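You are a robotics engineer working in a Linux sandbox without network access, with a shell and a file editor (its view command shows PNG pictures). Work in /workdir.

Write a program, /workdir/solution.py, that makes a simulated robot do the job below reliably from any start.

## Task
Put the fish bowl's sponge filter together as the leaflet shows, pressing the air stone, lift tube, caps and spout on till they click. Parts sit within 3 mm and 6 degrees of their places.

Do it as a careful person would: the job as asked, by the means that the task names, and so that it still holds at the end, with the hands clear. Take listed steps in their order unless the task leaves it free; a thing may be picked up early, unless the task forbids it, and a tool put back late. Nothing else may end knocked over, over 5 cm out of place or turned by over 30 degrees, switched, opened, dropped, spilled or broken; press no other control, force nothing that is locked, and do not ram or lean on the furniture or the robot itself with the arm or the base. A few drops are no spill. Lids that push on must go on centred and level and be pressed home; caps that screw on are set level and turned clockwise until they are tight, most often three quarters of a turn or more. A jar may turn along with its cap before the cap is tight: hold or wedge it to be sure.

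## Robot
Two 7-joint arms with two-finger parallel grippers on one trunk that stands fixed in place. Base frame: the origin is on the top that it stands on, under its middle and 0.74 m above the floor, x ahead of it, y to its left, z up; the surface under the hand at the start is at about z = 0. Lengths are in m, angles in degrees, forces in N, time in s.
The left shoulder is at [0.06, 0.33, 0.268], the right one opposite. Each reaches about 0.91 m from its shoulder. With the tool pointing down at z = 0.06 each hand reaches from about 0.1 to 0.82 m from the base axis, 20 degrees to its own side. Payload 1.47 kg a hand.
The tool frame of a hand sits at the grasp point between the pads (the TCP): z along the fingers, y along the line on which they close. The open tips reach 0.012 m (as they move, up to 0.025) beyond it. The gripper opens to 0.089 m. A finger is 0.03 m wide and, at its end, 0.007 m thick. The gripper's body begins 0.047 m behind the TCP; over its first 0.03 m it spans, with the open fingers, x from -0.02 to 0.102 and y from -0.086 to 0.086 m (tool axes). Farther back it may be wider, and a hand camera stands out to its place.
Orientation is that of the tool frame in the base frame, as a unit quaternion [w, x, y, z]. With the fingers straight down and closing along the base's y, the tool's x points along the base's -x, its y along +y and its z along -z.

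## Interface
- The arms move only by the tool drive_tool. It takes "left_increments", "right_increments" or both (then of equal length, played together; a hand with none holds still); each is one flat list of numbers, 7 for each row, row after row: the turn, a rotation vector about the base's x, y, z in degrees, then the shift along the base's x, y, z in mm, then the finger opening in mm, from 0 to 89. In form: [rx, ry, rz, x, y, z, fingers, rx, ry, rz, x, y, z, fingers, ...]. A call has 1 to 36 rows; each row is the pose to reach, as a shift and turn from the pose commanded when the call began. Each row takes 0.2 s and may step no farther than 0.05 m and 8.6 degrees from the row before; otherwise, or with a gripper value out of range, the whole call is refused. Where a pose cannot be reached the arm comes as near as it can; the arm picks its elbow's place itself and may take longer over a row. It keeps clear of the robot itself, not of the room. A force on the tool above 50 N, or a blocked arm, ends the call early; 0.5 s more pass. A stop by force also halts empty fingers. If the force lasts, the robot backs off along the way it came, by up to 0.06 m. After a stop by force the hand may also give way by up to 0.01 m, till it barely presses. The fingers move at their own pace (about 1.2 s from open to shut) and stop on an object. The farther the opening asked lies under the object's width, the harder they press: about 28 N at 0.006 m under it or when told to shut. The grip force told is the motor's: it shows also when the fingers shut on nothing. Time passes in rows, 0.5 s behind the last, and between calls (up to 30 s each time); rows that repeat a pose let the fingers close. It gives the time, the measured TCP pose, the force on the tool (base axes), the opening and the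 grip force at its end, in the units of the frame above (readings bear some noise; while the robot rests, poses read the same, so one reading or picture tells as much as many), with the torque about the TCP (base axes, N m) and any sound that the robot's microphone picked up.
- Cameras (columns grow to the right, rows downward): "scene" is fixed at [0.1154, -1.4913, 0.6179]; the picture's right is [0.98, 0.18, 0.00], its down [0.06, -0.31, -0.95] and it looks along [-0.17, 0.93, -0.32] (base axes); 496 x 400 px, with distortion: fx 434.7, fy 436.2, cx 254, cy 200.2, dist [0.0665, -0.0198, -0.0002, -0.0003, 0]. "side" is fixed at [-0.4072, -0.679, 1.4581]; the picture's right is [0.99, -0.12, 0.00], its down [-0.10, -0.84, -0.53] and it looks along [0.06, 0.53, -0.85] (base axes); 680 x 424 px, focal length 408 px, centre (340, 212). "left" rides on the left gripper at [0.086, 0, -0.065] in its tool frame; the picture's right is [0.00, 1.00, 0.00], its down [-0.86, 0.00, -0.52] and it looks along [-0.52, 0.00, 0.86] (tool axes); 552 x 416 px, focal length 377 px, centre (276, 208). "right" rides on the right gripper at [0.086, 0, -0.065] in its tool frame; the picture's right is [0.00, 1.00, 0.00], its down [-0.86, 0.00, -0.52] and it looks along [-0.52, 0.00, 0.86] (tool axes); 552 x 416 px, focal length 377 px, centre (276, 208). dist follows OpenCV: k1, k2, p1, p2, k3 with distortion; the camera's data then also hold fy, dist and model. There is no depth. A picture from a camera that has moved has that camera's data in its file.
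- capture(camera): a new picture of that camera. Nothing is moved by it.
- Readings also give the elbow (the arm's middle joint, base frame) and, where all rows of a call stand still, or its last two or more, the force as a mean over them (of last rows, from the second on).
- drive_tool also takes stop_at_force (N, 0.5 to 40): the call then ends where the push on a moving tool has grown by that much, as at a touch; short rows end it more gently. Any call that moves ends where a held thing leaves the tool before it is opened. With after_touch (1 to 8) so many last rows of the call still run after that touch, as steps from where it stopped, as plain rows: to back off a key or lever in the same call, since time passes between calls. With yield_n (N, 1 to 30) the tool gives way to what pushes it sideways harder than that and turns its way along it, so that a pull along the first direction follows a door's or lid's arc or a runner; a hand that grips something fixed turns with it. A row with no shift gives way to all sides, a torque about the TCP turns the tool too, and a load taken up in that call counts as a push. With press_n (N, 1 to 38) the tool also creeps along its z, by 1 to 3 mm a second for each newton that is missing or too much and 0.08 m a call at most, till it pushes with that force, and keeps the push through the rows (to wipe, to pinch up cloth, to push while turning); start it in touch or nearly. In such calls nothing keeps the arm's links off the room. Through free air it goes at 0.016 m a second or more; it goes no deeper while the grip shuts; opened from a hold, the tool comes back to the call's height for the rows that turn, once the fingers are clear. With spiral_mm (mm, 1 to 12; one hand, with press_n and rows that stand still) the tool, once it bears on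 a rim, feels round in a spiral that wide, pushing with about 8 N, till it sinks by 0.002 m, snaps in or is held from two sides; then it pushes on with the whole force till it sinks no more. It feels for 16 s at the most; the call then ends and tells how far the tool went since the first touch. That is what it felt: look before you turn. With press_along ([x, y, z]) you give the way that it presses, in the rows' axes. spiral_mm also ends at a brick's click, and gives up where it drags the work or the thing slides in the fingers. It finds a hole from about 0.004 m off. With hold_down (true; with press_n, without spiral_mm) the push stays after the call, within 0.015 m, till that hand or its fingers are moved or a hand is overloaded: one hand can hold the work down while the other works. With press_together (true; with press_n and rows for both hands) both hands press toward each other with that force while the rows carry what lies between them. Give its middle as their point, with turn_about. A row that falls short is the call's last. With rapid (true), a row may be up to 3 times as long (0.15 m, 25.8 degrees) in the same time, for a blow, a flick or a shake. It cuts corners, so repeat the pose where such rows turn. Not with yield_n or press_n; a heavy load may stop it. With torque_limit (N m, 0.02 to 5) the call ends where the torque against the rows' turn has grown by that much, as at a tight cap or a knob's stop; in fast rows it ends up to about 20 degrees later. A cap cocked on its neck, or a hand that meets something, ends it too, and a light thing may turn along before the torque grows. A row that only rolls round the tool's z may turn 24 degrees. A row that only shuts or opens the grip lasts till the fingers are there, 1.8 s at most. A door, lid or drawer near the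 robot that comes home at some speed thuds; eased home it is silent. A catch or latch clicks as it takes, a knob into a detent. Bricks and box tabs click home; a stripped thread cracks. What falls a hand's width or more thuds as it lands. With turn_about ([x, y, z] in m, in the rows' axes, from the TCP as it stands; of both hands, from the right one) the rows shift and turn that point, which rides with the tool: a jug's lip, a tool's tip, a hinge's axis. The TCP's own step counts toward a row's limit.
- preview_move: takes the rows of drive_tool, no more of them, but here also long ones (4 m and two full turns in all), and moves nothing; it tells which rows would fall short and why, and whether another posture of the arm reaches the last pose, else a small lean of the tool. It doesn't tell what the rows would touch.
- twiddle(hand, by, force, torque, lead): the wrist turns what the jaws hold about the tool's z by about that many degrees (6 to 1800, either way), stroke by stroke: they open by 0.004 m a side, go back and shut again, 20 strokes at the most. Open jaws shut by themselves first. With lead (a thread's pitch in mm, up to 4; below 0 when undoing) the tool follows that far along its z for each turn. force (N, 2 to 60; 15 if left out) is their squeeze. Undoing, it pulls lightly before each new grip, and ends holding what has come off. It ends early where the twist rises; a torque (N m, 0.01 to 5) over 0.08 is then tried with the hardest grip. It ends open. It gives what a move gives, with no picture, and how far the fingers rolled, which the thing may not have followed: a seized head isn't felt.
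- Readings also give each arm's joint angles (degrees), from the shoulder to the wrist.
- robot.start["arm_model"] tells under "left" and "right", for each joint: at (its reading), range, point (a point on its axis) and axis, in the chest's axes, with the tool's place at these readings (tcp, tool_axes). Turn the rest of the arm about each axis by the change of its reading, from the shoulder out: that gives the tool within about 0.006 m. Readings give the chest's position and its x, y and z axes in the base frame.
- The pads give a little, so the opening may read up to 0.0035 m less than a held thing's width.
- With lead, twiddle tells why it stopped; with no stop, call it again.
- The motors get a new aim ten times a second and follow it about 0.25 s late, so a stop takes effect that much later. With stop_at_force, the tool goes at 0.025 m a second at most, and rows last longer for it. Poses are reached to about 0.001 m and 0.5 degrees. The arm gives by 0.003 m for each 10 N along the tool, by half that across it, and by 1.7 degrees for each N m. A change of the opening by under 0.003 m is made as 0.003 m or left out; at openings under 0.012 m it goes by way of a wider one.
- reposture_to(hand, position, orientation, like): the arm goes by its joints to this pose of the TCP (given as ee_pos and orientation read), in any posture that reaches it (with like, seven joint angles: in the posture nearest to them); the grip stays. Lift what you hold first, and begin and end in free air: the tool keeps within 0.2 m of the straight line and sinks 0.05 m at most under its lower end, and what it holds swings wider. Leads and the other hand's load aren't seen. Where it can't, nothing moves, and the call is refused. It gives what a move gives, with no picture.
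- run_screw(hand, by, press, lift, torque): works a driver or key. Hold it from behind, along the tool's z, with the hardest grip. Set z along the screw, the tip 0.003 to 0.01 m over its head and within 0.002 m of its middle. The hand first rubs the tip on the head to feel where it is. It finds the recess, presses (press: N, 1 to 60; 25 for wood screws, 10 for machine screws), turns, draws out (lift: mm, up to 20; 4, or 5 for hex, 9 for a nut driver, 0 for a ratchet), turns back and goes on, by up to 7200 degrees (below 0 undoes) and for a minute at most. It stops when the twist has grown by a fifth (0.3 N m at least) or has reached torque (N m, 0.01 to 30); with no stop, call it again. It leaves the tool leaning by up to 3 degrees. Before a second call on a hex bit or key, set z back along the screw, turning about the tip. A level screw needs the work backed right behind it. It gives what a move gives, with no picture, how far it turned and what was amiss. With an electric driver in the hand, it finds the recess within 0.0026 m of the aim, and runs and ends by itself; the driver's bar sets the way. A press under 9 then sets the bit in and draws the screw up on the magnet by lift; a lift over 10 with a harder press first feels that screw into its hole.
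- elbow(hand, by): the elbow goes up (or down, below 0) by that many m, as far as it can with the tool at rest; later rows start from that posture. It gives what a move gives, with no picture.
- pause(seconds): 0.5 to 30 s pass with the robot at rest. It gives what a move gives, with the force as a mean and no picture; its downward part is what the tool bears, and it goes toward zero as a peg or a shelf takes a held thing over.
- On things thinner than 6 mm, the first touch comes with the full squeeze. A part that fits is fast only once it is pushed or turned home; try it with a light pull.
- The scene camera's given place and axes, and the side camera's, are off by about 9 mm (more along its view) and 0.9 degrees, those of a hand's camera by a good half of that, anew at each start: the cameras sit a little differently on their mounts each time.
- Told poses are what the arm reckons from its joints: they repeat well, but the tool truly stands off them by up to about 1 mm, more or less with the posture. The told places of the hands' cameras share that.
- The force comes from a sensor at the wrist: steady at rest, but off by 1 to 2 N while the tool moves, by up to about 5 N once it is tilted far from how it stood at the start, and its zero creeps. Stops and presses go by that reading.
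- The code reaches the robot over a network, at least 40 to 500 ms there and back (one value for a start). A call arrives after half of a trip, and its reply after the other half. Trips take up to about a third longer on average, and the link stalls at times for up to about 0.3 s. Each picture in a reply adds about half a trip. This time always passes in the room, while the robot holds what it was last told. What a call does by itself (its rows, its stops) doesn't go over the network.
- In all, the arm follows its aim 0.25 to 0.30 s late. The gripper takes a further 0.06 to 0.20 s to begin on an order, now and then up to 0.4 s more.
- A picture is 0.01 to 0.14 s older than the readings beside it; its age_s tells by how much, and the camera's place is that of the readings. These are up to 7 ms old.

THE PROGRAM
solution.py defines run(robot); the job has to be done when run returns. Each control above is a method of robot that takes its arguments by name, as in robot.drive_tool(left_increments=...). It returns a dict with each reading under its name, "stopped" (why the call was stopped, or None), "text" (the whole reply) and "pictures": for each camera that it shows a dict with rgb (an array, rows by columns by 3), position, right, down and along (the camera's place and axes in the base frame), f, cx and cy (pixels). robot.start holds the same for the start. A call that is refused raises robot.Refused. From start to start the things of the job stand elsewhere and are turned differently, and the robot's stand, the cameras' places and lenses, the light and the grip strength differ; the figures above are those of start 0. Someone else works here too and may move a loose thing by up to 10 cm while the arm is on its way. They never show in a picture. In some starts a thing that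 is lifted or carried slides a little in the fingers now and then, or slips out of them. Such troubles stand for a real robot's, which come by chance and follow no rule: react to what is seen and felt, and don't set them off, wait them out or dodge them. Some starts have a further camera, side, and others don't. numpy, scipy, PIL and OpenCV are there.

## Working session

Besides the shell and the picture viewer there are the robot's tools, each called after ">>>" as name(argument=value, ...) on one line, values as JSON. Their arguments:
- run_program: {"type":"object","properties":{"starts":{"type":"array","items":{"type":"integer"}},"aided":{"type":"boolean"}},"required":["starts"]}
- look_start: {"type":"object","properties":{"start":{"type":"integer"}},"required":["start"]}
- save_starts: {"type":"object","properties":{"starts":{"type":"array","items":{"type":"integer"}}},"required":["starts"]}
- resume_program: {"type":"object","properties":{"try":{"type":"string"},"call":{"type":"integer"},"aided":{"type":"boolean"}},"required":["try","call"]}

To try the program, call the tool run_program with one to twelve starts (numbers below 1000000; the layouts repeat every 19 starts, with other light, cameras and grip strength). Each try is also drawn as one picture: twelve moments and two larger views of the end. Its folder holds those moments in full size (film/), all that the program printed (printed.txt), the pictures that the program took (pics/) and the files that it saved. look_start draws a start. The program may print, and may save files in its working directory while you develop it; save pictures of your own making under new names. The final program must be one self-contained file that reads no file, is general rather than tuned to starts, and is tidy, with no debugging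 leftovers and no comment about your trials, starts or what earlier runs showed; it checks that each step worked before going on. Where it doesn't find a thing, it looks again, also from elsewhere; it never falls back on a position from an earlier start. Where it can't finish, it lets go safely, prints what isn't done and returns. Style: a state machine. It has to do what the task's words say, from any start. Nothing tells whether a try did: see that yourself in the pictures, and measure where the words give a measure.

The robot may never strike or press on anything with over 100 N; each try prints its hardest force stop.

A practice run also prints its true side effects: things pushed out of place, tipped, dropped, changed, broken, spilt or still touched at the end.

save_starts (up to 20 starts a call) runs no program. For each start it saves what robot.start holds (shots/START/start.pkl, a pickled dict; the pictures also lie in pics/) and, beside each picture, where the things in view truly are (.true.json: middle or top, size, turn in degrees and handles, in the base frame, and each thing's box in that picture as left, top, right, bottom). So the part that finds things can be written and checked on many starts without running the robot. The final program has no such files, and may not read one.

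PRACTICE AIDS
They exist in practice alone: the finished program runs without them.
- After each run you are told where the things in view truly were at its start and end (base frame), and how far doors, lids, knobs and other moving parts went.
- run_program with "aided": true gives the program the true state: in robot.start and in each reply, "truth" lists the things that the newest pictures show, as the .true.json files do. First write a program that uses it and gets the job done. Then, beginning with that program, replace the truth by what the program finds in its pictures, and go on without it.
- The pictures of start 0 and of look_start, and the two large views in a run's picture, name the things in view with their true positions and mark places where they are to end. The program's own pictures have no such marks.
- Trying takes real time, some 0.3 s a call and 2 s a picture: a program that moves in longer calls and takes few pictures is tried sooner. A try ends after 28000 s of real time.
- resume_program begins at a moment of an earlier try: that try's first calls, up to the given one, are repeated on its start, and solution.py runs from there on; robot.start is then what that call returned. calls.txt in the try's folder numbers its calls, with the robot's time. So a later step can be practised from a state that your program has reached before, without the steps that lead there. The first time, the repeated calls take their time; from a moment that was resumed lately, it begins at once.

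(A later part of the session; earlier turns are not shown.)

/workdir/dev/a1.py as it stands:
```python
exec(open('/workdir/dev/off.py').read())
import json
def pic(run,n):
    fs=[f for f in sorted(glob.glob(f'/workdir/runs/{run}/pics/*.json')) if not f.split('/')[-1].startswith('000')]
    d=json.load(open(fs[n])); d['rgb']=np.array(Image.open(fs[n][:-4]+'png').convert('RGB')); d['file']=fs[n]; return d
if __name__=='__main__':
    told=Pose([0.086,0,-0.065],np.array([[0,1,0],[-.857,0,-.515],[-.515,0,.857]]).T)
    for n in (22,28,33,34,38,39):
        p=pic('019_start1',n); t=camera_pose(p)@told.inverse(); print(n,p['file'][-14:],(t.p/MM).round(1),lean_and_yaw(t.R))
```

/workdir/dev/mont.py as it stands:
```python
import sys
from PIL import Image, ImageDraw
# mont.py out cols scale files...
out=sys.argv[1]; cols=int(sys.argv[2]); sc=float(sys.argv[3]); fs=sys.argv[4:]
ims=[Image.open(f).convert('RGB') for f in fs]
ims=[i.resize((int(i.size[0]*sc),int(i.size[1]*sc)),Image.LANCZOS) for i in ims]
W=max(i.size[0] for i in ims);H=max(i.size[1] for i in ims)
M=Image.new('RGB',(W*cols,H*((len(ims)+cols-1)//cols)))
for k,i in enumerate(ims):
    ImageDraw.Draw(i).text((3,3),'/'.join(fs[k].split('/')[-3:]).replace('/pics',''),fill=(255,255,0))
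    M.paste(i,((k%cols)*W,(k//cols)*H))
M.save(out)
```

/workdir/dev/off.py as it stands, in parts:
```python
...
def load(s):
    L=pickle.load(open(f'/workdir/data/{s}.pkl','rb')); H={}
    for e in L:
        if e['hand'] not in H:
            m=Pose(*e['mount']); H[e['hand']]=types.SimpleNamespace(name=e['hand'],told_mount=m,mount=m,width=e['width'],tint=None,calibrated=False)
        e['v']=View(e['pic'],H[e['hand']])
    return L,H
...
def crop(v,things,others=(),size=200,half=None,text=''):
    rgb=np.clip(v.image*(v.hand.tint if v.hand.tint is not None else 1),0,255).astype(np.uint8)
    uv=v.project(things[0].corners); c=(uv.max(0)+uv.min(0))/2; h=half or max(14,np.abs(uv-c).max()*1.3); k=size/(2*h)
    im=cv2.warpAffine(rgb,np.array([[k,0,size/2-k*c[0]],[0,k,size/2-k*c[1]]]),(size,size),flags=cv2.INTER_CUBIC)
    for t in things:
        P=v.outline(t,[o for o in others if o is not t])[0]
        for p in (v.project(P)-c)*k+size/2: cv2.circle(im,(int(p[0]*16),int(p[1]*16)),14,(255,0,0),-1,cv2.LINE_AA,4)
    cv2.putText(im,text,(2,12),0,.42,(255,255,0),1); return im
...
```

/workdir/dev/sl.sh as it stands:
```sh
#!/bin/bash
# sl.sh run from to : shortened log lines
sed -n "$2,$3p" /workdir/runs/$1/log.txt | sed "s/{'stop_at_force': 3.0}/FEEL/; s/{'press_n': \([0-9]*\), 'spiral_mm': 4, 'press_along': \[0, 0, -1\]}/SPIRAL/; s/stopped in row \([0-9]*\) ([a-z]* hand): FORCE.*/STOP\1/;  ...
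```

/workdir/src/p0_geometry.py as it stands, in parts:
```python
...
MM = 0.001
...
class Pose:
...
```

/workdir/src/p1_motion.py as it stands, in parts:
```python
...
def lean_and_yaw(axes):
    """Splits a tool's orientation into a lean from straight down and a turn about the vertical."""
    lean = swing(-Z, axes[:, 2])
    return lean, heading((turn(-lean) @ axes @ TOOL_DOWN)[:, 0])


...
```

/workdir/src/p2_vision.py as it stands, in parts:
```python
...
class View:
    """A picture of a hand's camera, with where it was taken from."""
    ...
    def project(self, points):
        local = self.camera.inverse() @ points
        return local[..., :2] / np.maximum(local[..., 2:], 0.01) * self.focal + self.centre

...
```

```bash
cd /workdir && dev/sl.sh 020_start3 295 372 150 | grep -v "overlap"; python3 dev/mont.py pics/a.png 3 1 runs/020_start2/ov/041.jpg runs/020_start2/ov/042.jpg runs/020_start3/ov/051.jpg runs/020_start3/ov/056.jpg runs/020_start3/ov/057.jpg runs/020_start1/ov/045.jpg
```

```text
PICK  [t 564 call 327 pic 50 right] coarse sponge
fit coarse sponge 1 v [50] sup 0.82 d [0.8,0.1,-1.0] r [-0.0,0.0,-0.0]
#334 n15 d[0.8,-0.6,-44.1] FEEL p [201.3,184.1,48.1] F [0.2,-0.7,-0.3] w58.8 g0.1   
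#335 n3 d[0.0,0.0,0.0]  p [201.6,184.2,49.2] F [0.2,-0.8,2.2] w34.8 g4.2   
ALIGN  [t 582 call 336 pic 51 right] coarse sponge
fit coarse sponge 1 v [51] sup 0.38 d [-2.7,0.2,0.8] r [0.0,-2.0,0.0]
fit foot 5 v [51] sup 0.76 d [0.7,-0.9,-1.2] r [-0.0,-0.0,0.5]
fit strainer tube 1 v [51] sup 0.86 d [-0.2,0.2,-0.1] r [-0.6,-0.4,0.0]
target [281.0,10.5,33.2]
truth [([356.0,241.0,25.0],0,-101.0),([281.0,10.0,173.0],0,50.0)]
INSERT  [t 588 call 339 pic 52 right] coarse sponge
#340 n14 d[-0.1,0.1,-48.6] FEEL p [280.6,13.8,148.7] F [0.2,-0.8,-0.2] w34.8 g4.3 tip [281.5,10.4,107.6]  
#341 n2 d[-0.5,0.1,0.6]  p [279.8,13.5,149.9] F [0.3,-0.8,-0.4] w34.8 g4.3 tip [280.7,10.1,108.8]  
#342 n2 d[0.3,0.4,-0.6]  p [280.3,14.7,149.6] F [0.4,-0.8,-0.3] w34.8 g3.7 tip [281.2,11.3,108.5]  
#343 n2 d[-0.2,-0.8,-0.3]  p [280.7,13.6,149.3] F [0.3,-0.9,-0.5] w34.8 g4.3 tip [281.6,10.2,108.2]  
#344 n31 d[0.0,0.0,-78.0] FEEL p [280.1,13.5,145.0] F [0.3,-0.8,0.0] w34.8 g4.0 tip [281.0,10.1,103.9]  STOP6
#345 n2 d[0.0,0.0,0.0] SPIRAL p [280.6,14.4,72.9] F [0.1,-1.5,1.8] w44.8 g27.5 tip [281.2,10.7,31.8]  went [0.0001,0.0003,-0.0703] stopped in row 2 (r
#346 n2 d[0.2,0.3,0.9]  p [280.6,14.5,73.3] F [0.1,-1.2,0.9] w44.8 g28.4 tip [281.2,10.8,32.2]  
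#347 n3 d[0.0,0.0,-2.0] FEEL p [280.5,14.4,73.2] F [0.2,-1.0,0.0] w44.8 g27.9 tip [281.1,10.7,32.1]  STOP3
#348 n3 d[0.0,0.0,0.0]  p [280.5,14.4,73.2] F [0.3,-0.8,-0.4] w53.6 g0.1 tip [281.1,10.7,32.1]  
#349 n8 d[0.4,0.1,44.0]  p [280.9,15.4,117.3] F [0.1,-0.8,-0.4] w53.6 g0.0   
CHECK  [t 608 call 349 pic 52 right] coarse sponge
fit foot 5 v [52] sup 0.86 d [-0.2,-0.1,0.5] r [-0.0,0.0,-0.2]
fit coarse sponge 1 v [52] sup 0.92 d [0.3,0.4,-0.2] r [-2.8,-1.3,0.0]
fit coarse sponge 1 v [52] sup 0.42 d [0.3,0.2,0.1] r [2.9,0.2,-0.0]
fit coarse sponge 1 v [52] sup 0.38 d [0.2,0.3,-0.2] r [3.0,-0.1,-0.0]
fit coarse sponge 1 v [52] sup 0.28 d [0.2,0.1,-0.2] r [1.2,-0.4,0.0]
fit coarse sponge 1 v [52] sup 0.26 d [0.0,-0.6,-1.5] r [-0.9,-0.8,-0.0]
fit coarse sponge 1 v [52] sup 0.31 d [0.0,-0.3,-0.7] r [-0.7,0.4,-0.0]
fit coarse sponge 1 v [52] sup 0.28 d [-0.6,0.2,-0.4] r [-2.3,-1.0,-0.0]
fit coarse sponge 1 v [52] sup 0.26 d [-0.1,0.1,0.4] r [0.7,-2.6,-0.0]
fit coarse sponge 1 v [52] sup 0.37 d [-0.5,0.2,1.1] r [0.4,1.3,0.0]
fit coarse sponge 1 v [52] sup 0.33 d [-0.1,0.1,-0.9] r [0.0,1.6,-0.0]
truth [([356.0,241.0,25.0],0,-101.0),([281.0,9.0,51.0],0,50.0)]
CHOOSE  [t 608 call 350 pic 53 right] coarse sponge
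INSPECT  [t 608 call 350 pic 53 right] coarse sponge
locate coarse sponge [356.7,242.5,22.5] tilt 2 worth 0.89
fit board 1 v [53,54] sup 0.82 d [-1.1,-2.3,0.0] r [0.0,-0.0,0.1]
truth [([356.0,241.0,25.0],0,-101.0),([281.0,9.0,51.0],0,50.0)]
PLAN  [t 616 call 356 pic 55 right] coarse sponge
plan right SEAT cost 1.3 g0.8 w45+14 lean 0/0 yaw 150/105 fall 0 held [-12.0,0.0,24.8] cpu 1.2
PICK  [t 616 call 356 pic 55 right] coarse sponge
fit coarse sponge 1 v [55] sup 0.75 d [1.1,0.6,-0.9] r [0.0,0.0,-0.0]
#363 n14 d[0.6,-0.4,-43.6] FEEL p [367.8,236.6,48.6] F [0.2,-0.7,-0.2] w58.8 g0.1   
#367 n3 d[0.0,0.0,0.0]  p [368.1,238.1,49.7] F [0.6,0.2,1.5] w34.4 g4.6   
ALIGN  [t 635 call 368 pic 56 right] coarse sponge
fit coarse sponge 1 v [56] sup 0.47 d [-5.0,0.0,3.2] r [0.2,-0.4,0.0]
fit foot 6 v [56] sup 0.77 d [0.7,1.1,0.1] r [0.0,0.0,0.2]
fit strainer tube 1 v [56] sup 0.98 d [0.2,-0.2,-0.2] r [0.6,0.6,0.0]
fit coarse sponge 1 v [57] sup 0.40 d [-0.8,0.0,0.5] r [0.4,-0.4,-0.0]
fit foot 6 v [57] sup 0.80 d [-0.3,-0.2,0.2] r [0.0,0.0,-0.0]
fit strainer tube 1 v [57] sup 0.93 d [0.1,0.0,-0.1] r [0.4,0.1,0.0]
target [283.0,-58.3,34.0]
truth [([284.0,-62.0,176.0],0,-147.0),([281.0,9.0,51.0],0,50.0)]
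INSERT  [t 641 call 373 pic 58 right] coarse sponge
#374 n14 d[0.0,-0.8,-47.2] FEEL p [287.7,-74.4,154.1] F [0.1,-0.6,-0.1] w34.4 g3.3 tip [283.2,-58.5,109.3]  
#375 n31 d[0.0,0.0,-78.3] FEEL p [287.8,-74.4,146.9] F [0.2,-0.7,-0.2] w34.4 g3.8 tip [283.3,-58.5,102.1]  STOP10
#376 n2 d[0.0,0.0,0.0] SPIRAL p [288.9,-72.1,119.1] F [-0.2,-1.0,2.6] w43.2 g26.6 tip [282.8,-55.1,74.9]  went [0.0005,0.0011,-0.0237] stopped in row 
#377 n2 d[0.3,0.3,1.1]  p [289.0,-72.0,119.5] F [0.0,-1.0,0.8] w43.2 g26.5 tip [282.9,-55.0,75.3]  
#378 n23 d[0.0,0.0,-44.3] FEEL p [289.2,-71.6,119.6] F [0.0,-0.9,0.7] w43.2 g26.9 tip [283.1,-54.6,75.4]  STOP4
#379 n2 d[0.0,0.0,0.0] SPIRAL p [289.1,-68.7,118.4] F [-0.9,-1.8,9.2] w43.2 g26.8 tip [283.1,-51.3,74.3]  went [-0.0007,0.002,-0.0006]
#380 n2 d[1.0,1.1,3.7]  p [289.4,-69.3,118.9] F [-0.2,-1.5,3.3] w43.2 g26.6 tip [283.3,-52.2,74.7]  
#381 n2 d[0.4,0.3,1.4]  p [289.4,-69.3,119.3] F [0.0,-1.4,1.1] w43.2 g26.8 tip [283.3,-52.3,75.1]  
#382 n23 d[0.0,0.0,-44.1] FEEL p [289.9,-68.9,119.7] F [-0.1,-0.9,0.8] w43.2 g26.6 tip [283.8,-51.9,75.5]  STOP3
#383 n2 d[0.0,0.0,0.0] SPIRAL p [290.6,-67.9,118.9] F [-0.8,-1.1,8.0] w43.2 g26.6 tip [284.3,-50.7,74.8]  went [0.0004,0.0002,-0.0007]
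#384 n2 d[0.8,1.0,3.2]  p [290.2,-67.7,119.4] F [-0.1,-0.9,3.1] w43.2 g26.6 tip [284.0,-50.7,75.2]  
```

View /workdir/pics/a.png

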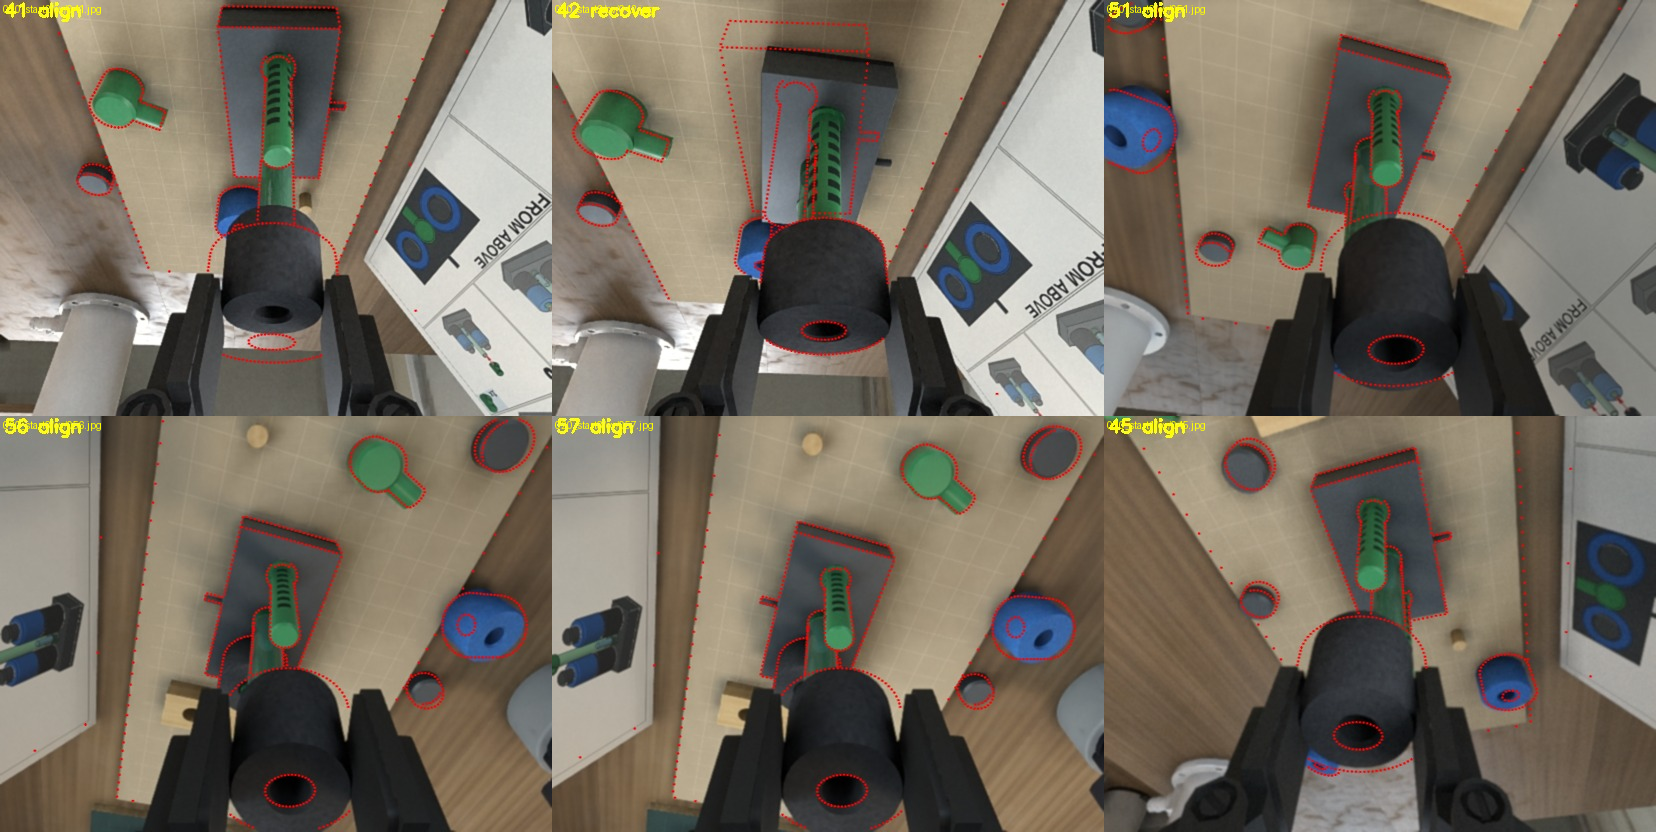

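```bash
cd /workdir && grep -n "TROUBLE" runs/020_start1/log.txt runs/020_start3/log.txt | cut -c1-120; n=$(grep -n "TROUBLE the strainer" runs/020_start1/log.txt | cut -d: -f1); dev/sl.sh 020_start1 $((n-32)) $((n+22)) 160; n=$(grep -n "TROUBLE the grip on the air" runs/020_start3/log.txt | cut -d: -f1); dev/sl.sh 020_start3 $((n-16)) $((n)) 160
```

```text
runs/020_start1/log.txt:191:  TROUBLE the strainer tube does not go on
runs/020_start1/log.txt:451:  TROUBLE the cap is no longer under the hand
runs/020_start1/log.txt:505:  TROUBLE the cap is no longer under the hand
runs/020_start3/log.txt:27:  TROUBLE the grip on the air stone is 4 mm wide
runs/020_start3/log.txt:379:  TROUBLE the coarse sponge does not go on
runs/020_start3/log.txt:413:  TROUBLE the coarse sponge does not go on
runs/020_start3/log.txt:444:  TROUBLE the coarse sponge does not go on
#200 n18 d[0.4,-0.2,-59.3] FEEL p [354.4,78.9,94.9] F [0.1,0.8,0.4] w28.3 g0.0   
#201 n3 d[0.0,0.0,0.0]  p [354.4,79.1,94.9] F [-0.2,1.1,-0.1] w14.0 g27.6   
ALIGN  [t 380 call 202 pic 33 left] strainer tube
fit strainer tube 1 v [33] sup 0.69 d [-1.3,0.3,-0.8] r [-0.0,1.7,0.0]
fit foot 3 v [33] sup 0.87 d [0.3,-1.7,0.0] r [0.0,0.0,-0.1]
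target [377.2,6.0,15.0]
truth [([415.0,80.0,55.0],0,-90.0),([377.0,8.0,98.0],0,165.0)]
INSERT  [t 390 call 206 pic 34 left] strainer tube
#207 n6 d[0.7,0.3,-16.3] FEEL p [377.4,8.0,122.6] F [0.2,0.6,0.2] w14.0 g27.8 tip [378.1,6.3,37.3]  
#208 n2 d[-0.9,-0.3,-0.4]  p [376.3,7.8,121.6] F [-0.1,1.0,0.4] w14.0 g28.1 tip [377.0,6.1,36.3]  
#209 n2 d[0.2,-0.1,0.6]  p [376.4,7.6,122.8] F [0.2,0.9,0.1] w14.0 g27.9 tip [377.1,5.9,37.5]  
#210 n2 d[0.1,0.1,-0.6]  p [376.3,7.6,122.7] F [0.0,0.7,0.0] w14.0 g28.1 tip [377.0,5.9,37.4]  
#211 n18 d[0.0,0.0,-25.5] FEEL p [376.8,7.4,118.4] F [-0.2,0.9,1.1] w14.0 g27.8 tip [377.5,5.7,33.1]  STOP7
#212 n2 d[0.0,0.0,0.0] SPIRAL p [376.8,14.9,115.9] F [1.2,1.3,11.1] w14.0 g27.7 tip [377.7,12.0,30.7]  went [-0.0007,0.0082,-0.0019]
#213 n2 d[1.6,-1.3,4.4]  p [376.8,14.6,116.3] F [2.3,-0.2,3.8] w14.0 g28.1 tip [377.7,11.9,31.1]  
#214 n2 d[0.8,-0.6,1.5]  p [377.2,14.3,116.5] F [1.8,0.6,2.4] w14.0 g27.9 tip [377.8,12.0,31.3]  
#215 n2 d[0.6,-0.3,1.0]  p [377.0,14.2,116.8] F [2.7,0.7,0.6] w14.0 g27.9 tip [377.7,12.0,31.6]  
#216 n2 d[0.5,-0.1,0.2]  p [376.9,14.2,116.8] F [1.3,1.9,3.3] w14.0 g27.5 tip [377.6,12.0,31.6]  
#217 n2 d[0.6,-0.2,1.3]  p [376.8,14.3,117.4] F [0.4,0.8,0.3] w14.0 g27.8 tip [376.9,12.2,32.2]  
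#218 n17 d[0.0,0.0,-20.2] FEEL p [377.8,13.6,116.8] F [0.3,1.3,1.1] w14.0 g28.0 tip [377.9,11.5,31.6]  STOP5
#219 n2 d[0.0,0.0,0.0] SPIRAL p [379.8,9.7,116.1] F [2.4,2.5,4.3] w14.0 g27.6 tip [380.2,7.5,30.9]  went [0.0016,-0.0037,0.0001]
#220 n2 d[0.9,-0.3,1.7]  p [379.7,9.7,116.3] F [1.3,1.5,2.9] w14.0 g28.0 tip [379.9,7.2,31.1]  
#221 n2 d[0.6,-0.2,1.2]  p [378.9,9.0,117.0] F [0.1,1.0,1.2] w14.0 g27.9 tip [378.7,6.6,31.8]  
#222 n17 d[0.0,0.0,-19.8] FEEL p [378.7,9.3,116.9] F [-0.1,1.2,0.7] w14.0 g27.5 tip [378.5,6.9,31.7]  STOP3
#223 n2 d[0.0,0.0,0.0] SPIRAL p [383.3,5.8,115.6] F [-6.9,5.8,9.0] w14.0 g28.1 tip [381.9,4.4,30.3]  went [0.0037,-0.0029,-0.0004]
#224 n2 d[0.1,-0.4,3.6]  p [385.8,4.2,117.1] F [0.0,1.0,-0.2] w14.0 g27.9 tip [385.9,1.9,31.9]  
#225 n17 d[0.0,0.0,-19.9] FEEL p [386.0,4.0,116.8] F [-0.1,0.8,0.6] w14.0 g27.6 tip [386.1,1.7,31.6]  STOP3
#226 n2 d[0.0,0.0,0.0] SPIRAL p [386.4,3.7,115.7] F [0.1,0.1,6.6] w14.0 g28.0 tip [386.8,1.0,30.5]  went [-0.0004,0.0007,-0.0001]
#227 n2 d[0.9,-0.9,2.6]  p [386.8,3.3,115.9] F [0.0,1.4,4.2] w14.0 g28.1 tip [386.5,1.3,30.6]  
#228 n2 d[0.5,-0.4,1.7]  p [387.0,3.2,116.0] F [0.0,1.4,3.2] w14.0 g28.4 tip [386.6,1.1,30.8]  
#229 n2 d[0.4,-0.3,1.3]  p [387.2,3.3,116.6] F [0.4,1.1,-0.1] w14.0 g28.2 tip [386.8,1.2,31.4]  
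#230 n5 d[0.0,0.0,11.6]  p [387.2,3.2,128.5] F [0.3,0.6,0.1] w14.0 g28.2 tip [386.8,1.1,43.3]  
TROUBLE the strainer tube does not go on
RECOVER  [t 488 call 230 pic 34 left] strainer tube
fit strainer tube 1 v [34] sup 0.63 d [0.6,-0.3,-2.5] r [0.0,-1.8,0.0]
ALIGN  [t 488 call 231 pic 35 left] strainer tube
fit strainer tube 1 v [35] sup 0.75 d [0.1,0.2,-0.5] r [0.1,0.5,0.0]
fit foot 3 v [35] sup 0.89 d [0.5,-0.9,-0.3] r [-0.0,0.0,-0.3]
target [377.9,5.0,14.6]
truth [([415.0,80.0,55.0],0,-90.0),([377.0,7.0,98.0],2,-168.0)]
INSERT  [t 492 call 234 pic 36 left] strainer tube
#235 n6 d[0.7,-0.5,-16.4] FEEL p [378.0,6.3,119.1] F [0.3,0.7,0.4] w14.0 g28.4 tip [378.5,5.7,36.8]  
#236 n2 d[-0.6,-0.7,-0.2]  p [377.5,4.7,119.2] F [0.4,0.4,0.1] w14.0 g27.6 tip [377.8,4.0,36.9]  
#237 n2 d[0.0,1.0,-0.3]  p [377.6,5.9,118.3] F [0.0,0.5,0.2] w14.0 g27.7 tip [377.9,5.2,36.0]  
#238 n2 d[-0.1,-0.2,0.6]  p [377.4,5.8,119.3] F [0.1,0.4,-0.3] w14.0 g28.1 tip [378.0,5.1,37.0]  
#239 n18 d[0.0,0.0,-25.4] FEEL p [377.7,5.7,116.2] F [0.0,0.9,0.7] w14.0 g27.6 tip [378.0,5.0,33.9]  STOP6
#240 n2 d[0.0,0.0,0.0] SPIRAL p [381.2,8.4,97.9] F [-0.1,-0.5,1.8] w14.0 g27.9 tip [380.7,9.0,15.6]  went [0.0033,0.0029,-0.0177] stopped in row 2 (left hand): 
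#241 n2 d[0.2,-0.4,0.8]  p [381.1,8.4,98.1] F [0.3,0.0,0.5] w14.0 g27.6 tip [380.6,9.0,15.8]  
#242 n5 d[0.0,0.0,-4.2] FEEL p [381.3,8.4,98.1] F [-0.1,0.3,0.7] w14.0 g28.0 tip [380.8,9.0,15.8]  STOP4
#243 n3 d[0.0,0.0,0.0]  p [381.3,8.4,98.1] F [0.1,0.5,-0.1] w22.7 g0.0 tip [380.8,9.0,15.8]  
#244 n10 d[0.4,-0.0,60.0]  p [382.2,8.1,158.2] F [0.0,0.9,-0.3] w22.7 g0.0   
CHECK  [t 520 call 244 pic 36 left] strainer tube
fit foot 3 v [36] sup 0.79 d [0.8,0.8,0.3] r [0.0,0.0,0.0]
fit strainer tube 1 v [36] sup 0.88 d [0.3,0.1,0.3] r [-0.0,0.2,0.0]
overlap strainer tube 0.87
INSPECT  [t 75 call 44 pic 11 left] air stone
locate air stone [263.6,-232.0,14.2] tilt 92 worth 0.84
reposture
fit air stone 1 v [13,14] sup 0.92 d [0.5,0.1,0.3] r [-0.9,-0.2,1.0]
hollow 0.58
hollow 0.05
fit board 1 v [11,12,13,14] sup 0.89 d [-2.0,2.4,-0.0] r [0.0,-0.0,0.2]
truth [([264.0,-234.0,14.0],90,9.0)]
PLAN  [t 104 call 59 pic 15 left] air stone
plan left rest[0.18,-0.22]90 cost 5.6 g0.0 w10+14 lean 0/0 yaw 102/-180 fall 0 held [-4.7,-0.0,22.8] cpu 2.2
PICK  [t 104 call 59 pic 15 left] air stone
fit air stone 1 v [15] sup 1.00 d [1.2,-0.3,0.2] r [0.0,0.0,-0.2]
overlap air stone 0.89
#66 n14 d[-0.4,-0.3,-43.7] FEEL p [266.0,-236.6,36.7] F [0.3,0.3,0.3] w23.6 g0.2   
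#67 n3 d[0.0,0.0,0.0]  p [266.0,-236.6,36.7] F [0.4,0.3,0.4] w3.6 g0.0   
#68 n3 d[0.0,0.0,0.0]  p [266.1,-236.6,36.7] F [0.5,0.3,0.2] w23.6 g0.1   
TROUBLE the grip on the air stone is 4 mm wide
```

```bash
cd /workdir && cat > dev/zoom.py <<'E'
import sys
from PIL import Image
# zoom.py out cols scale x0 y0 x1 y1 files...
out,cols,sc=sys.argv[1],int(sys.argv[2]),float(sys.argv[3]); box=tuple(map(int,sys.argv[4:8]))
ims=[Image.open(f).convert('RGB').crop(box) for f in sys.argv[8:]]
ims=[i.resize((int(i.size[0]*sc),int(i.size[1]*sc)),Image.BICUBIC) for i in ims]
W,H=ims[0].size; M=Image.new('RGB',(W*cols,H*((len(ims)+cols-1)//cols)))
for k,i in enumerate(ims): M.paste(i,((k%cols)*W,(k//cols)*H))
M.save(out)
E
python3 dev/zoom.py pics/a.png 3 2.2 160 20 380 410 runs/020_start1/ov/033.jpg runs/020_start1/ov/035.jpg runs/020_start1/ov/036.jpg; grep -h "fit foot 1 v \[[0-9]*, " runs/020_start*/log.txt; for s in 1 2 3; do python3 -c "
import pickle,numpy as np
d=pickle.load(open('runs/020_start$s/last.pkl','rb'));print([(m[0]*1000).round(1) for m in d['mounts']])"; done
```

```text
    fit foot 1 v [3, 4, 5, 6] sup 0.79 d [2.9, -1.5, -0.0] r [0.0, -0.0, 0.1]
    fit foot 1 v [7, 8, 9, 10] sup 0.83 d [-0.2, -0.7, -0.0] r [-0.0, 0.0, 0.0]
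    fit foot 1 v [3, 4, 5, 6] sup 0.92 d [3.5, -2.0, -0.0] r [0.0, 0.0, 0.6]
    fit foot 1 v [7, 8, 9] sup 0.88 d [-0.4, 1.2, -0.0] r [0.0, 0.0, 0.2]
    fit foot 1 v [3, 4, 5, 6] sup 0.88 d [5.1, 1.5, -0.0] r [0.0, 0.0, 0.5]
    fit foot 1 v [7, 8, 9, 10] sup 0.84 d [-0.9, 0.5, -0.0] r [-0.0, 0.0, -0.0]
    fit foot 1 v [16, 17, 18] sup 0.87 d [-0.0, -2.1, -0.2] r [-0.0, -0.0, -0.2]
[array([ 84.9,   1.8, -59. ]), array([ 85.4,   7.2, -71.1])]
[array([ 96. ,   1.3, -68.6]), array([ 84. ,   1.4, -60.5])]
[array([ 81.9,  -6.1, -55.8]), array([ 82.7,  -6.2, -60.3])]
```

View /workdir/pics/a.png

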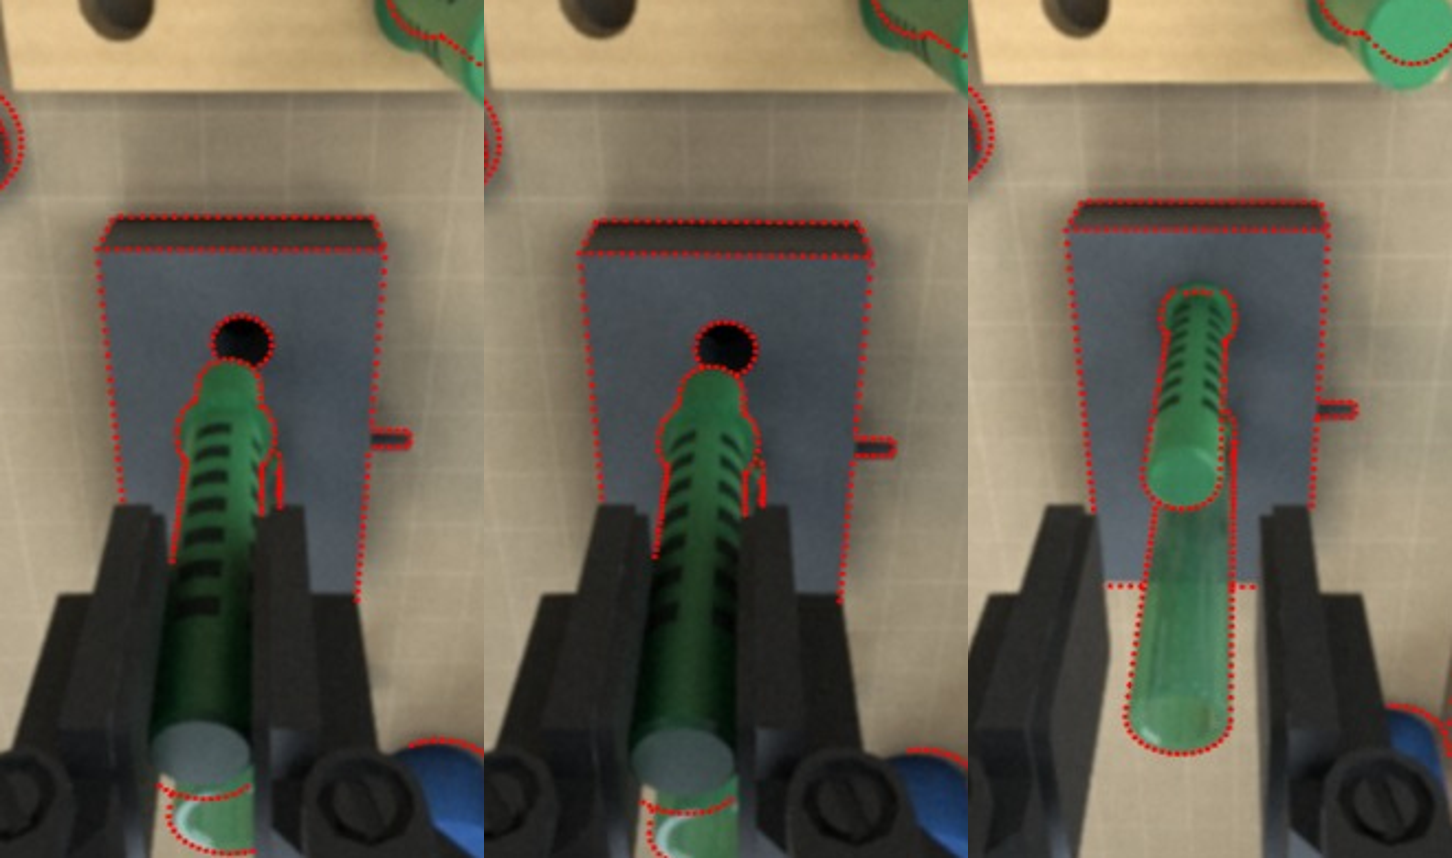

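```bash
cd /workdir && cat >> dev/a1.py <<'E'
def view(run,n,width):
    p=pic(run,n); d=pickle.load(open(f'/workdir/runs/{run}/last.pkl','rb')); m=d['mounts'][int('left' in p['file'])]
    s=json.load(open(f"/workdir/runs/{run}/pics/000_{'left' if 'left' in p['file'] else 'right'}.json"))
    a=np.array([[0,1,0],[-.857,0,-.515],[-.515,0,.857]]).T; u,_,vt=np.linalg.svd(a)
    h=types.SimpleNamespace(told_mount=Pose([0.086,0,-0.065],u@vt),mount=Pose(m[0],m[1]),tint=m[2],width=width,calibrated=True,load=None)
    return View(p,h)
E
sed -i 's/^if __name__==.__main__.:/if 0:/' dev/a1.py; python3 - <<'E'
exec(open('/workdir/dev/a1.py').read())
for n in (33,35):
    v=view('020_start1',n,.014); print((v.tool.p/MM).round(1),lean_and_yaw(v.tool.R))
    for P in ([377.2,6,33],[377.2,6,53],v.tool@[0,0,.085]/MM,[379.6,7.5,33]): print(np.round(P,1),(v.project(np.array(P)*MM)-[160,20])*2.2)
E
```

```text
[374.8   7.8 138.7] (array([-0.42339629,  0.07945796,  0.        ]), -90.16031915394652)
[377.2   6.   33. ] [241.08374575 349.52411756]
[377.2   6.   53. ] [238.86222862 390.92949737]
[374.7   7.2  53.7] [226.82270374 387.72263795]
[379.6   7.5  33. ] [251.20355598 343.83516075]
[375.3   6.3 135.4] (array([-0.02748119, -0.01889457,  0.        ]), -89.83388394579475)
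[377.2   6.   33. ] [237.79214265 352.62982768]
[377.2   6.   53. ] [235.36079556 394.53651805]
[375.3   6.2  50.4] [226.82270374 387.72263795]
[379.6   7.5  33. ] [248.1076669  346.88331054]
```

```bash
cd /workdir && dev/sl.sh 020_start3 28 56 200 | grep -v overlap; echo; dev/sl.sh 020_start1 440 462 170;  dev/sl.sh 020_start1 496 516 170; echo; tail -32 runs/020_start1/log.txt | cut -c1-130 | grep -v "^    fit coarse\|^    fit fine" | head -20
```

```text
RECOVER  [t 121 call 69 pic 16 left] air stone
SURVEY  [t 121 call 69 pic 16 left] air stone
reposture
SORT_OUT  [t 144 call 83 pic 19 right] air stone
fit foot 1 v [16,17,18] sup 0.87 d [-0.0,-2.1,-0.2] r [-0.0,-0.0,-0.2]
loose [('strain',[0.32,0.08]),('strain',[0.26,0.08]),('lift t',[0.32,-0.13]),('coarse',[0.2,0.18]),('coarse',[0.36,0.24]),('fine s',[0.31,-0.31]),('fine s',[0.13,-0.06]),('spout',[0.25,-0.13]),('cap',
CHOOSE  [t 144 call 83 pic 19 right] air stone
INSPECT  [t 144 call 83 pic 19 right] air stone
locate air stone [165.4,-246.1,13.1] tilt 85 worth 0.75
fit air stone 1 v [20,21] sup 0.93 d [-0.8,-0.3,0.0] r [-3.0,-0.3,1.4]
hollow None
hollow 0.62
fit air stone 1 v [20,21] sup 0.85 d [0.3,-0.3,0.5] r [-0.8,-0.0,0.7]
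fit board 1 v [19,20,21] sup 0.85 d [-0.9,2.2,-0.0] r [0.0,0.0,0.1]
truth [([166.0,-248.0,14.0],90,-174.0)]
PLAN  [t 169 call 94 pic 22 left] air stone
plan left rest[0.25,-0.24]90 cost 12.2 g0.1 w22+14 lean 10/10 yaw -175/-90 fall 0 held [0.0,-0.0,22.9] cpu 2.7
PICK  [t 169 call 94 pic 22 left] air stone
fit air stone 1 v [22] sup 0.85 d [0.2,1.3,0.0] r [-0.0,-0.0,1.4]
#101 n21 d[-0.7,-0.4,-46.8] FEEL p [168.5,-245.5,35.5] F [0.5,0.3,0.3] w36.8 g0.1   STOP21
#105 n3 d[0.0,0.0,0.0]  p [168.3,-245.3,36.2] F [0.9,0.5,2.1] w22.4 g16.2   
SET_DOWN  [t 192 call 106 pic 23 left] air stone
fit air stone 1 v [23] sup 0.98 d [0.1,-0.1,1.0] r [0.4,0.1,-0.3]
#113 n26 d[0.8,-0.3,-64.4] FEEL p [258.2,-240.9,36.4] F [0.3,0.1,0.4] w22.4 g16.8   STOP25
truth [([259.0,-244.0,72.0],91,-91.0)]
INSPECT  [t 210 call 116 pic 24 left] air stone
locate air stone [259.5,-243.0,14.6] tilt 91 worth 0.83
fit air stone 1 v [26,27] sup 0.88 d [-0.8,-0.2,-0.2] r [-0.1,0.5,-0.3]

INSPECT  [t 846 call 394 pic 62 left] cap
locate cap [309.5,46.6,16.5] tilt 1 worth 0.79
hollow None
hollow -0.01
fit board 1 v [62,63] sup 0.60 d [-0.0,-0.9,0.0] r [0.0,0.0,0.1]
truth [([267.0,-49.0,16.0],0,-71.0),([311.0,47.0,16.0],0,78.0)]
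PLAN  [t 856 call 400 pic 64 left] cap
plan left SEAT cost 1.2 g0.5 w27+14 lean 0/0 yaw 0/-106 fall 0 held [-0.0,0.0,20.2] cpu 0.5
PICK  [t 856 call 400 pic 64 left] cap
fit cap 1 v [64] sup 0.99 d [1.7,-0.3,-0.1] r [-0.0,-0.0,0.0]
overlap cap 0.00
TROUBLE the cap is no longer under the hand
RECOVER  [t 863 call 403 pic 65 left] cap
SURVEY  [t 863 call 403 pic 65 left] cap
reposture
reposture
SORT_OUT  [t 894 call 420 pic 68 right] cap
fit foot 9 v [65,66,67] sup 0.89 d [0.4,-0.3,-0.8] r [0.0,-0.0,-0.2]
loose [('spout',[0.27,0.1]),('cap',[0.31,0.05]),('cap',[0.27,-0.05])]
CHOOSE  [t 894 call 420 pic 68 right] cap
INSPECT  [t 894 call 420 pic 68 right] cap
locate cap [265.0,-47.7,15.8] tilt 0 worth 0.78
hollow None
hollow None
hollow -0.03
fit board 1 v [73,74] sup 0.70 d [-1.3,-1.6,-0.0] r [-0.0,0.0,0.0]
truth [([380.0,8.0,105.0],0,-146.0),([311.0,47.0,16.0],0,78.0)]
PLAN  [t 955 call 454 pic 75 right] cap
plan right SEAT cost 0.7 g0.5 w27+14 lean 0/0 yaw 0/-106 fall 0 held [0.0,-0.0,20.2] cpu 0.4
PICK  [t 955 call 454 pic 75 right] cap
fit cap 1 v [75] sup 0.99 d [1.7,-0.3,-0.0] r [0.0,-0.0,0.0]
overlap cap 0.00
TROUBLE the cap is no longer under the hand
RECOVER  [t 958 call 457 pic 76 right] cap
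SURVEY  [t 958 call 457 pic 76 right] cap
reposture
SORT_OUT  [t 977 call 470 pic 79 right] cap
fit foot 10 v [76,77,78] sup 0.79 d [1.5,0.3,-0.3] r [-0.0,-0.0,-0.0]
loose [('spout',[0.27,0.11]),('cap',[0.31,0.05])]
CHOOSE  [t 977 call 470 pic 79 right] cap
INSPECT  [t 977 call 470 pic 79 right] cap
locate cap [309.0,48.2,15.7] tilt 0 worth 0.78
hollow None
hollow 0.03

      overlap fine sponge 0.92
      overlap fine sponge 0.44
      overlap fine sponge 0.25
      overlap fine sponge 0.17
      overlap fine sponge 0.10
      overlap fine sponge 0.93
      overlap fine sponge 0.93
      overlap fine sponge 0.51
      overlap fine sponge 0.26
      overlap fine sponge 0.15
      overlap fine sponge 0.06
    fit cap 1 v [90, 91] sup 0.97 d [0.1, 0.2, 0.2] r [0.1, -0.0, 0.0]
      overlap cap 0.73
    fit cap 1 v [90, 91] sup 0.51 d [0.1, 0.3, -3.9] r [0.4, -0.6, -0.0]
      overlap cap 0.69
    fit cap 1 v [90, 91] sup 0.97 d [-0.0, 0.2, -0.4] r [0.3, -0.1, 0.0]
      overlap cap 0.75
    fit cap 1 v [90, 91] sup 0.53 d [-0.2, 0.3, -4.3] r [-1.1, 1.1, 0.0]
      overlap cap 0.71
    fit spout 1 v [90, 91] sup 0.89 d [-0.2, 0.2, -1.3] r [0.4, 0.2, -4.5]
```

```bash
cd /workdir && n=$(grep -n "^INSPECT.*spout" runs/020_start1/log.txt | cut -d: -f1); dev/sl.sh 020_start1 $((n-38)) $((n+42)) 150 | grep -v overlap; grep -c snap runs/020_start[123]/log.txt
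```

```text
ALIGN  [t 1006 call 486 pic 82 right] cap
fit cap 1 v [82] sup 0.38 d [1.1,0.0,-2.8] r [-0.2,10.0,0.0]
fit foot 10 v [82] sup 0.84 d [-1.3,-1.1,0.8] r [0.0,-0.0,0.1]
fit strainer tube 1 v [82] sup 1.00 d [-0.0,0.3,-0.3] r [-0.8,-0.1,0.0]
target [376.9,-59.0,98.6]
truth [([380.0,8.0,105.0],0,-146.0),([378.0,-61.0,145.0],0,17.0)]
INSERT  [t 1010 call 489 pic 83 right] cap
#490 n9 d[-1.6,1.3,-27.4] FEEL p [377.0,-48.3,138.0] F [-0.4,0.5,-0.2] w26.4 g26.8 tip [377.0,-57.7,111.5]  
#491 n2 d[-0.0,-1.3,-0.9]  p [377.5,-50.3,136.7] F [-0.2,0.5,-0.4] w26.4 g27.2 tip [377.4,-59.7,110.2]  
#492 n2 d[-0.5,0.8,0.4]  p [377.2,-49.1,136.6] F [-0.3,0.5,-0.4] w26.4 g27.1 tip [377.1,-58.5,110.1]  
#493 n2 d[-0.2,-0.4,0.5]  p [375.9,-49.6,137.4] F [-0.2,0.3,-0.3] w26.4 g27.5 tip [375.8,-59.0,110.9]  
#494 n16 d[0.0,0.0,-15.3] FEEL p [376.6,-49.0,132.2] F [-0.3,0.3,0.0] w26.4 g27.8 tip [376.5,-58.4,105.7]  STOP9
#495 n2 d[0.0,0.0,0.0] SPIRAL p [382.5,-49.1,125.3] F [-0.8,0.1,3.4] w26.0 g27.9 tip [382.5,-58.6,98.8]  went [0.0042,-0.0005,-0.0064] stopped in row 
#496 n2 d[0.4,0.4,1.5]  p [382.5,-49.1,125.9] F [-0.4,0.3,0.8] w26.0 g27.3 tip [382.5,-58.6,99.4]  
#497 n4 d[0.0,0.0,-3.8] FEEL p [382.8,-48.8,125.9] F [-0.6,0.4,0.3] w26.0 g27.4 tip [382.8,-58.3,99.4]  STOP3
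#498 n2 d[-0.1,0.0,-1.5]  p [383.1,-48.1,125.8] F [-1.1,0.1,3.4] w26.0 g27.5 tip [383.1,-57.6,99.3]  
#499 n2 d[-0.7,-0.8,-1.5]  p [382.9,-48.5,125.0] F [-1.0,0.3,4.0] w26.0 g27.5 tip [382.9,-58.0,98.5]  
#500 n2 d[-0.6,-0.5,-1.5]  p [382.0,-49.0,124.7] F [-1.2,0.5,6.3] w26.0 g27.6 tip [382.0,-58.5,98.2]  
#501 n2 d[-0.2,-0.3,-1.5]  p [382.4,-48.8,124.6] F [-1.6,0.4,8.4] w26.0 g27.6 tip [382.5,-58.3,98.1]  
#502 n2 d[-0.5,-0.4,-1.5]  p [382.1,-48.9,124.2] F [-1.8,0.8,10.1] w26.0 g28.2 tip [382.1,-58.5,97.7]  
#503 n2 d[-0.3,-0.3,-1.5]  p [382.0,-48.7,124.0] F [-1.7,0.8,11.8] w26.0 g26.9 tip [382.1,-58.3,97.5]  
#504 n2 d[-0.3,-0.4,-1.5]  p [382.5,-48.9,123.9] F [-1.8,0.4,15.1] w26.0 g27.2 tip [382.5,-58.3,97.4]  
#505 n2 d[-0.5,-0.3,-1.5]  p [382.4,-48.8,123.7] F [-1.8,0.5,16.7] w26.0 g28.1 tip [382.4,-58.4,97.2]  
#506 n2 d[-0.5,-0.4,-1.5]  p [382.5,-48.7,123.6] F [-1.5,0.4,18.2] w26.0 g27.2 tip [382.5,-58.3,97.1]  
#507 n2 d[-0.5,-0.4,-1.5]  p [381.6,-49.1,123.0] F [-3.3,0.7,21.2] w26.0 g27.6 tip [381.6,-58.5,96.5] snap heard: snap
#508 n2 d[2.4,2.6,8.6]  p [382.0,-48.9,124.0] F [-2.0,0.9,8.1] w26.0 g27.3 tip [381.8,-58.3,97.5]  
#509 n2 d[0.9,1.1,3.4]  p [382.0,-47.9,124.2] F [-1.8,0.2,4.4] w26.0 g27.1 tip [381.7,-57.3,97.7]  
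#510 n2 d[0.4,0.5,1.9]  p [381.8,-48.3,124.3] F [-0.8,0.5,0.1] w26.0 g27.2 tip [381.5,-57.7,97.8]  
#511 n3 d[0.0,0.0,0.0]  p [381.8,-48.3,124.3] F [-0.4,0.4,-0.3] w35.6 g0.1 tip [381.5,-57.7,97.8]  
#512 n8 d[0.4,-0.0,41.5]  p [382.4,-48.1,166.1] F [-0.5,0.3,-0.5] w35.6 g0.0   
CHECK  [t 1059 call 512 pic 83 right] cap
fit foot 10 v [83] sup 0.80 d [0.8,-0.1,0.1] r [0.0,-0.0,0.3]
fit cap 1 v [83] sup 0.98 d [-0.1,-0.1,-0.9] r [0.2,-0.1,0.0]
fit cap 1 v [83] sup 0.49 d [-0.0,0.0,-1.4] r [-2.5,0.3,-0.0]
truth [([380.0,8.0,105.0],0,-146.0),([380.0,-60.0,105.0],0,16.0)]
CHOOSE  [t 1059 call 513 pic 84 right] cap
INSPECT  [t 1059 call 513 pic 84 right] spout
locate spout [269.2,105.4,23.9] tilt 1 worth 0.91
hollow None
hollow 0.03
fit board 1 v [84,85] sup 0.91 d [-2.0,-0.0,-0.0] r [0.0,0.0,0.2]
truth [([278.0,100.0,23.0],0,58.0)]
PLAN  [t 1068 call 519 pic 86 right] spout
plan right SEAT cost 0.5 g0.4 w26+14 lean 0/0 yaw 149/-0 fall 0 held [0.0,0.0,16.8] cpu 0.1
PICK  [t 1068 call 519 pic 86 right] spout
fit spout 1 v [86] sup 0.89 d [-0.4,1.0,0.4] r [0.0,-0.0,-0.2]
#526 n16 d[0.1,0.4,-51.3] FEEL p [268.9,106.6,40.6] F [-0.7,0.5,-0.3] w39.3 g0.1   
#527 n3 d[0.0,0.0,0.0]  p [268.8,106.5,40.6] F [-0.6,0.5,0.0] w26.0 g27.8   
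ALIGN  [t 1085 call 528 pic 87 right] spout
fit spout 1 v [87] sup 0.73 d [5.3,0.0,-3.3] r [-0.1,0.4,-0.0]
fit foot 11 v [87] sup 0.78 d [0.4,0.6,0.0] r [0.0,0.0,-0.2]
fit lift tube 1 v [87] sup 0.90 d [-0.2,0.0,-0.0] r [0.1,0.4,0.0]
fit spout 1 v [88] sup 0.71 d [0.2,-0.1,0.2] r [-0.1,0.6,0.2]
fit foot 11 v [88] sup 0.78 d [0.4,0.0,-0.0] r [0.0,0.0,0.1]
fit lift tube 1 v [88] sup 0.86 d [-0.1,0.0,0.0] r [0.0,0.1,0.0]
target [378.9,-25.8,125.7]
truth [([372.0,-26.0,174.0],1,-90.0)]
INSERT  [t 1095 call 534 pic 89 right] spout
#535 n9 d[-0.5,0.6,-27.7] FEEL p [383.7,-25.7,163.6] F [-0.6,0.4,-0.6] w26.0 g26.8 tip [378.4,-25.8,135.5]  
#536 n2 d[0.5,-0.0,0.3]  p [383.8,-25.7,163.8] F [-0.6,0.3,-0.5] w26.0 g27.4 tip [378.5,-25.8,135.7]  
#537 n13 d[0.0,0.0,-12.9] FEEL p [383.6,-25.7,160.6] F [-1.0,-0.2,-0.7] w26.0 g27.0 tip [378.3,-25.8,132.5]  STOP6
#538 n2 d[0.0,0.0,0.0] SPIRAL p [386.6,-26.1,156.0] F [-3.7,-2.8,9.5] w26.0 g27.5 tip [380.7,-26.4,128.0]  went [0.0028,-0.0008,-0.005]
#539 n2 d[0.9,0.8,4.0]  p [386.5,-26.2,156.1] F [-1.5,-0.6,2.4] w26.0 g26.6 tip [380.6,-26.5,128.1]  
#540 n2 d[0.2,0.2,1.2]  p [387.3,-26.2,156.4] F [-1.8,-0.8,1.0] w26.0 g26.6 tip [381.4,-26.5,128.4]  
#541 n2 d[0.0,0.0,0.6]  p [387.3,-26.1,156.4] F [-1.7,-0.9,0.7] w26.0 g26.6 tip [381.4,-26.4,128.4]  
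#542 n2 d[-0.0,-0.0,0.5]  p [387.0,-26.1,157.1] F [-1.5,-0.4,-0.5] w26.0 g26.7 tip [381.1,-26.4,129.1]  
#543 n7 d[0.0,0.0,-6.3] FEEL p [386.7,-26.1,156.3] F [-1.3,-0.3,0.1] w26.0 g26.9 tip [380.8,-26.4,128.3]  STOP5
#544 n2 d[-0.1,-0.1,-1.5]  p [386.7,-26.1,156.2] F [-1.3,-0.6,2.1] w26.0 g27.5 tip [380.8,-26.4,128.2]  
#545 n2 d[-0.5,-0.5,-1.5]  p [386.8,-26.0,156.1] F [-2.6,-1.8,6.2] w26.0 g26.8 tip [380.9,-26.3,128.1]  
#546 n2 d[-0.8,-0.8,-1.5]  p [386.8,-26.2,156.1] F [-1.6,0.0,6.9] w26.0 g27.2 tip [381.0,-26.4,128.1]  
#547 n2 d[-0.6,-0.4,-1.5]  p [386.7,-26.2,156.1] F [-1.1,0.0,9.9] w26.0 g27.1 tip [380.9,-26.4,128.1]  
#548 n2 d[-0.5,-0.4,-1.5]  p [386.5,-26.1,156.1] F [-0.2,0.0,11.3] w26.0 g26.8 tip [380.8,-26.3,128.0]  
#549 n2 d[-0.3,-0.5,-1.5]  p [387.0,-26.0,156.0] F [-1.4,0.2,14.3] w26.0 g26.5 tip [381.0,-26.3,128.0]  
#550 n2 d[-0.7,-0.5,-1.5]  p [386.9,-26.0,156.0] F [-0.8,0.2,15.7] w26.0 g27.3 tip [381.0,-26.3,128.0]  
#551 n2 d[-0.6,-0.5,-1.5]  p [386.6,-26.0,155.9] F [-0.4,-0.1,18.8] w26.0 g26.9 tip [380.8,-26.3,127.9]  
#552 n2 d[-0.4,-0.5,-1.5]  p [386.6,-26.1,155.9] F [-0.6,0.8,20.1] w26.0 g27.3 tip [380.8,-26.3,127.9]  
#553 n2 d[-0.4,-0.3,-1.5]  p [386.8,-26.1,155.9] F [-0.6,0.2,23.5] w26.0 g27.2 tip [380.9,-26.3,127.9]  
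#554 n2 d[-0.5,-0.4,-1.5]  p [386.9,-26.1,155.8] F [-1.0,-0.1,25.1] w26.0 g26.7 tip [381.0,-26.3,127.8]  
runs/020_start1/log.txt:5
runs/020_start2/log.txt:2
runs/020_start3/log.txt:5
```

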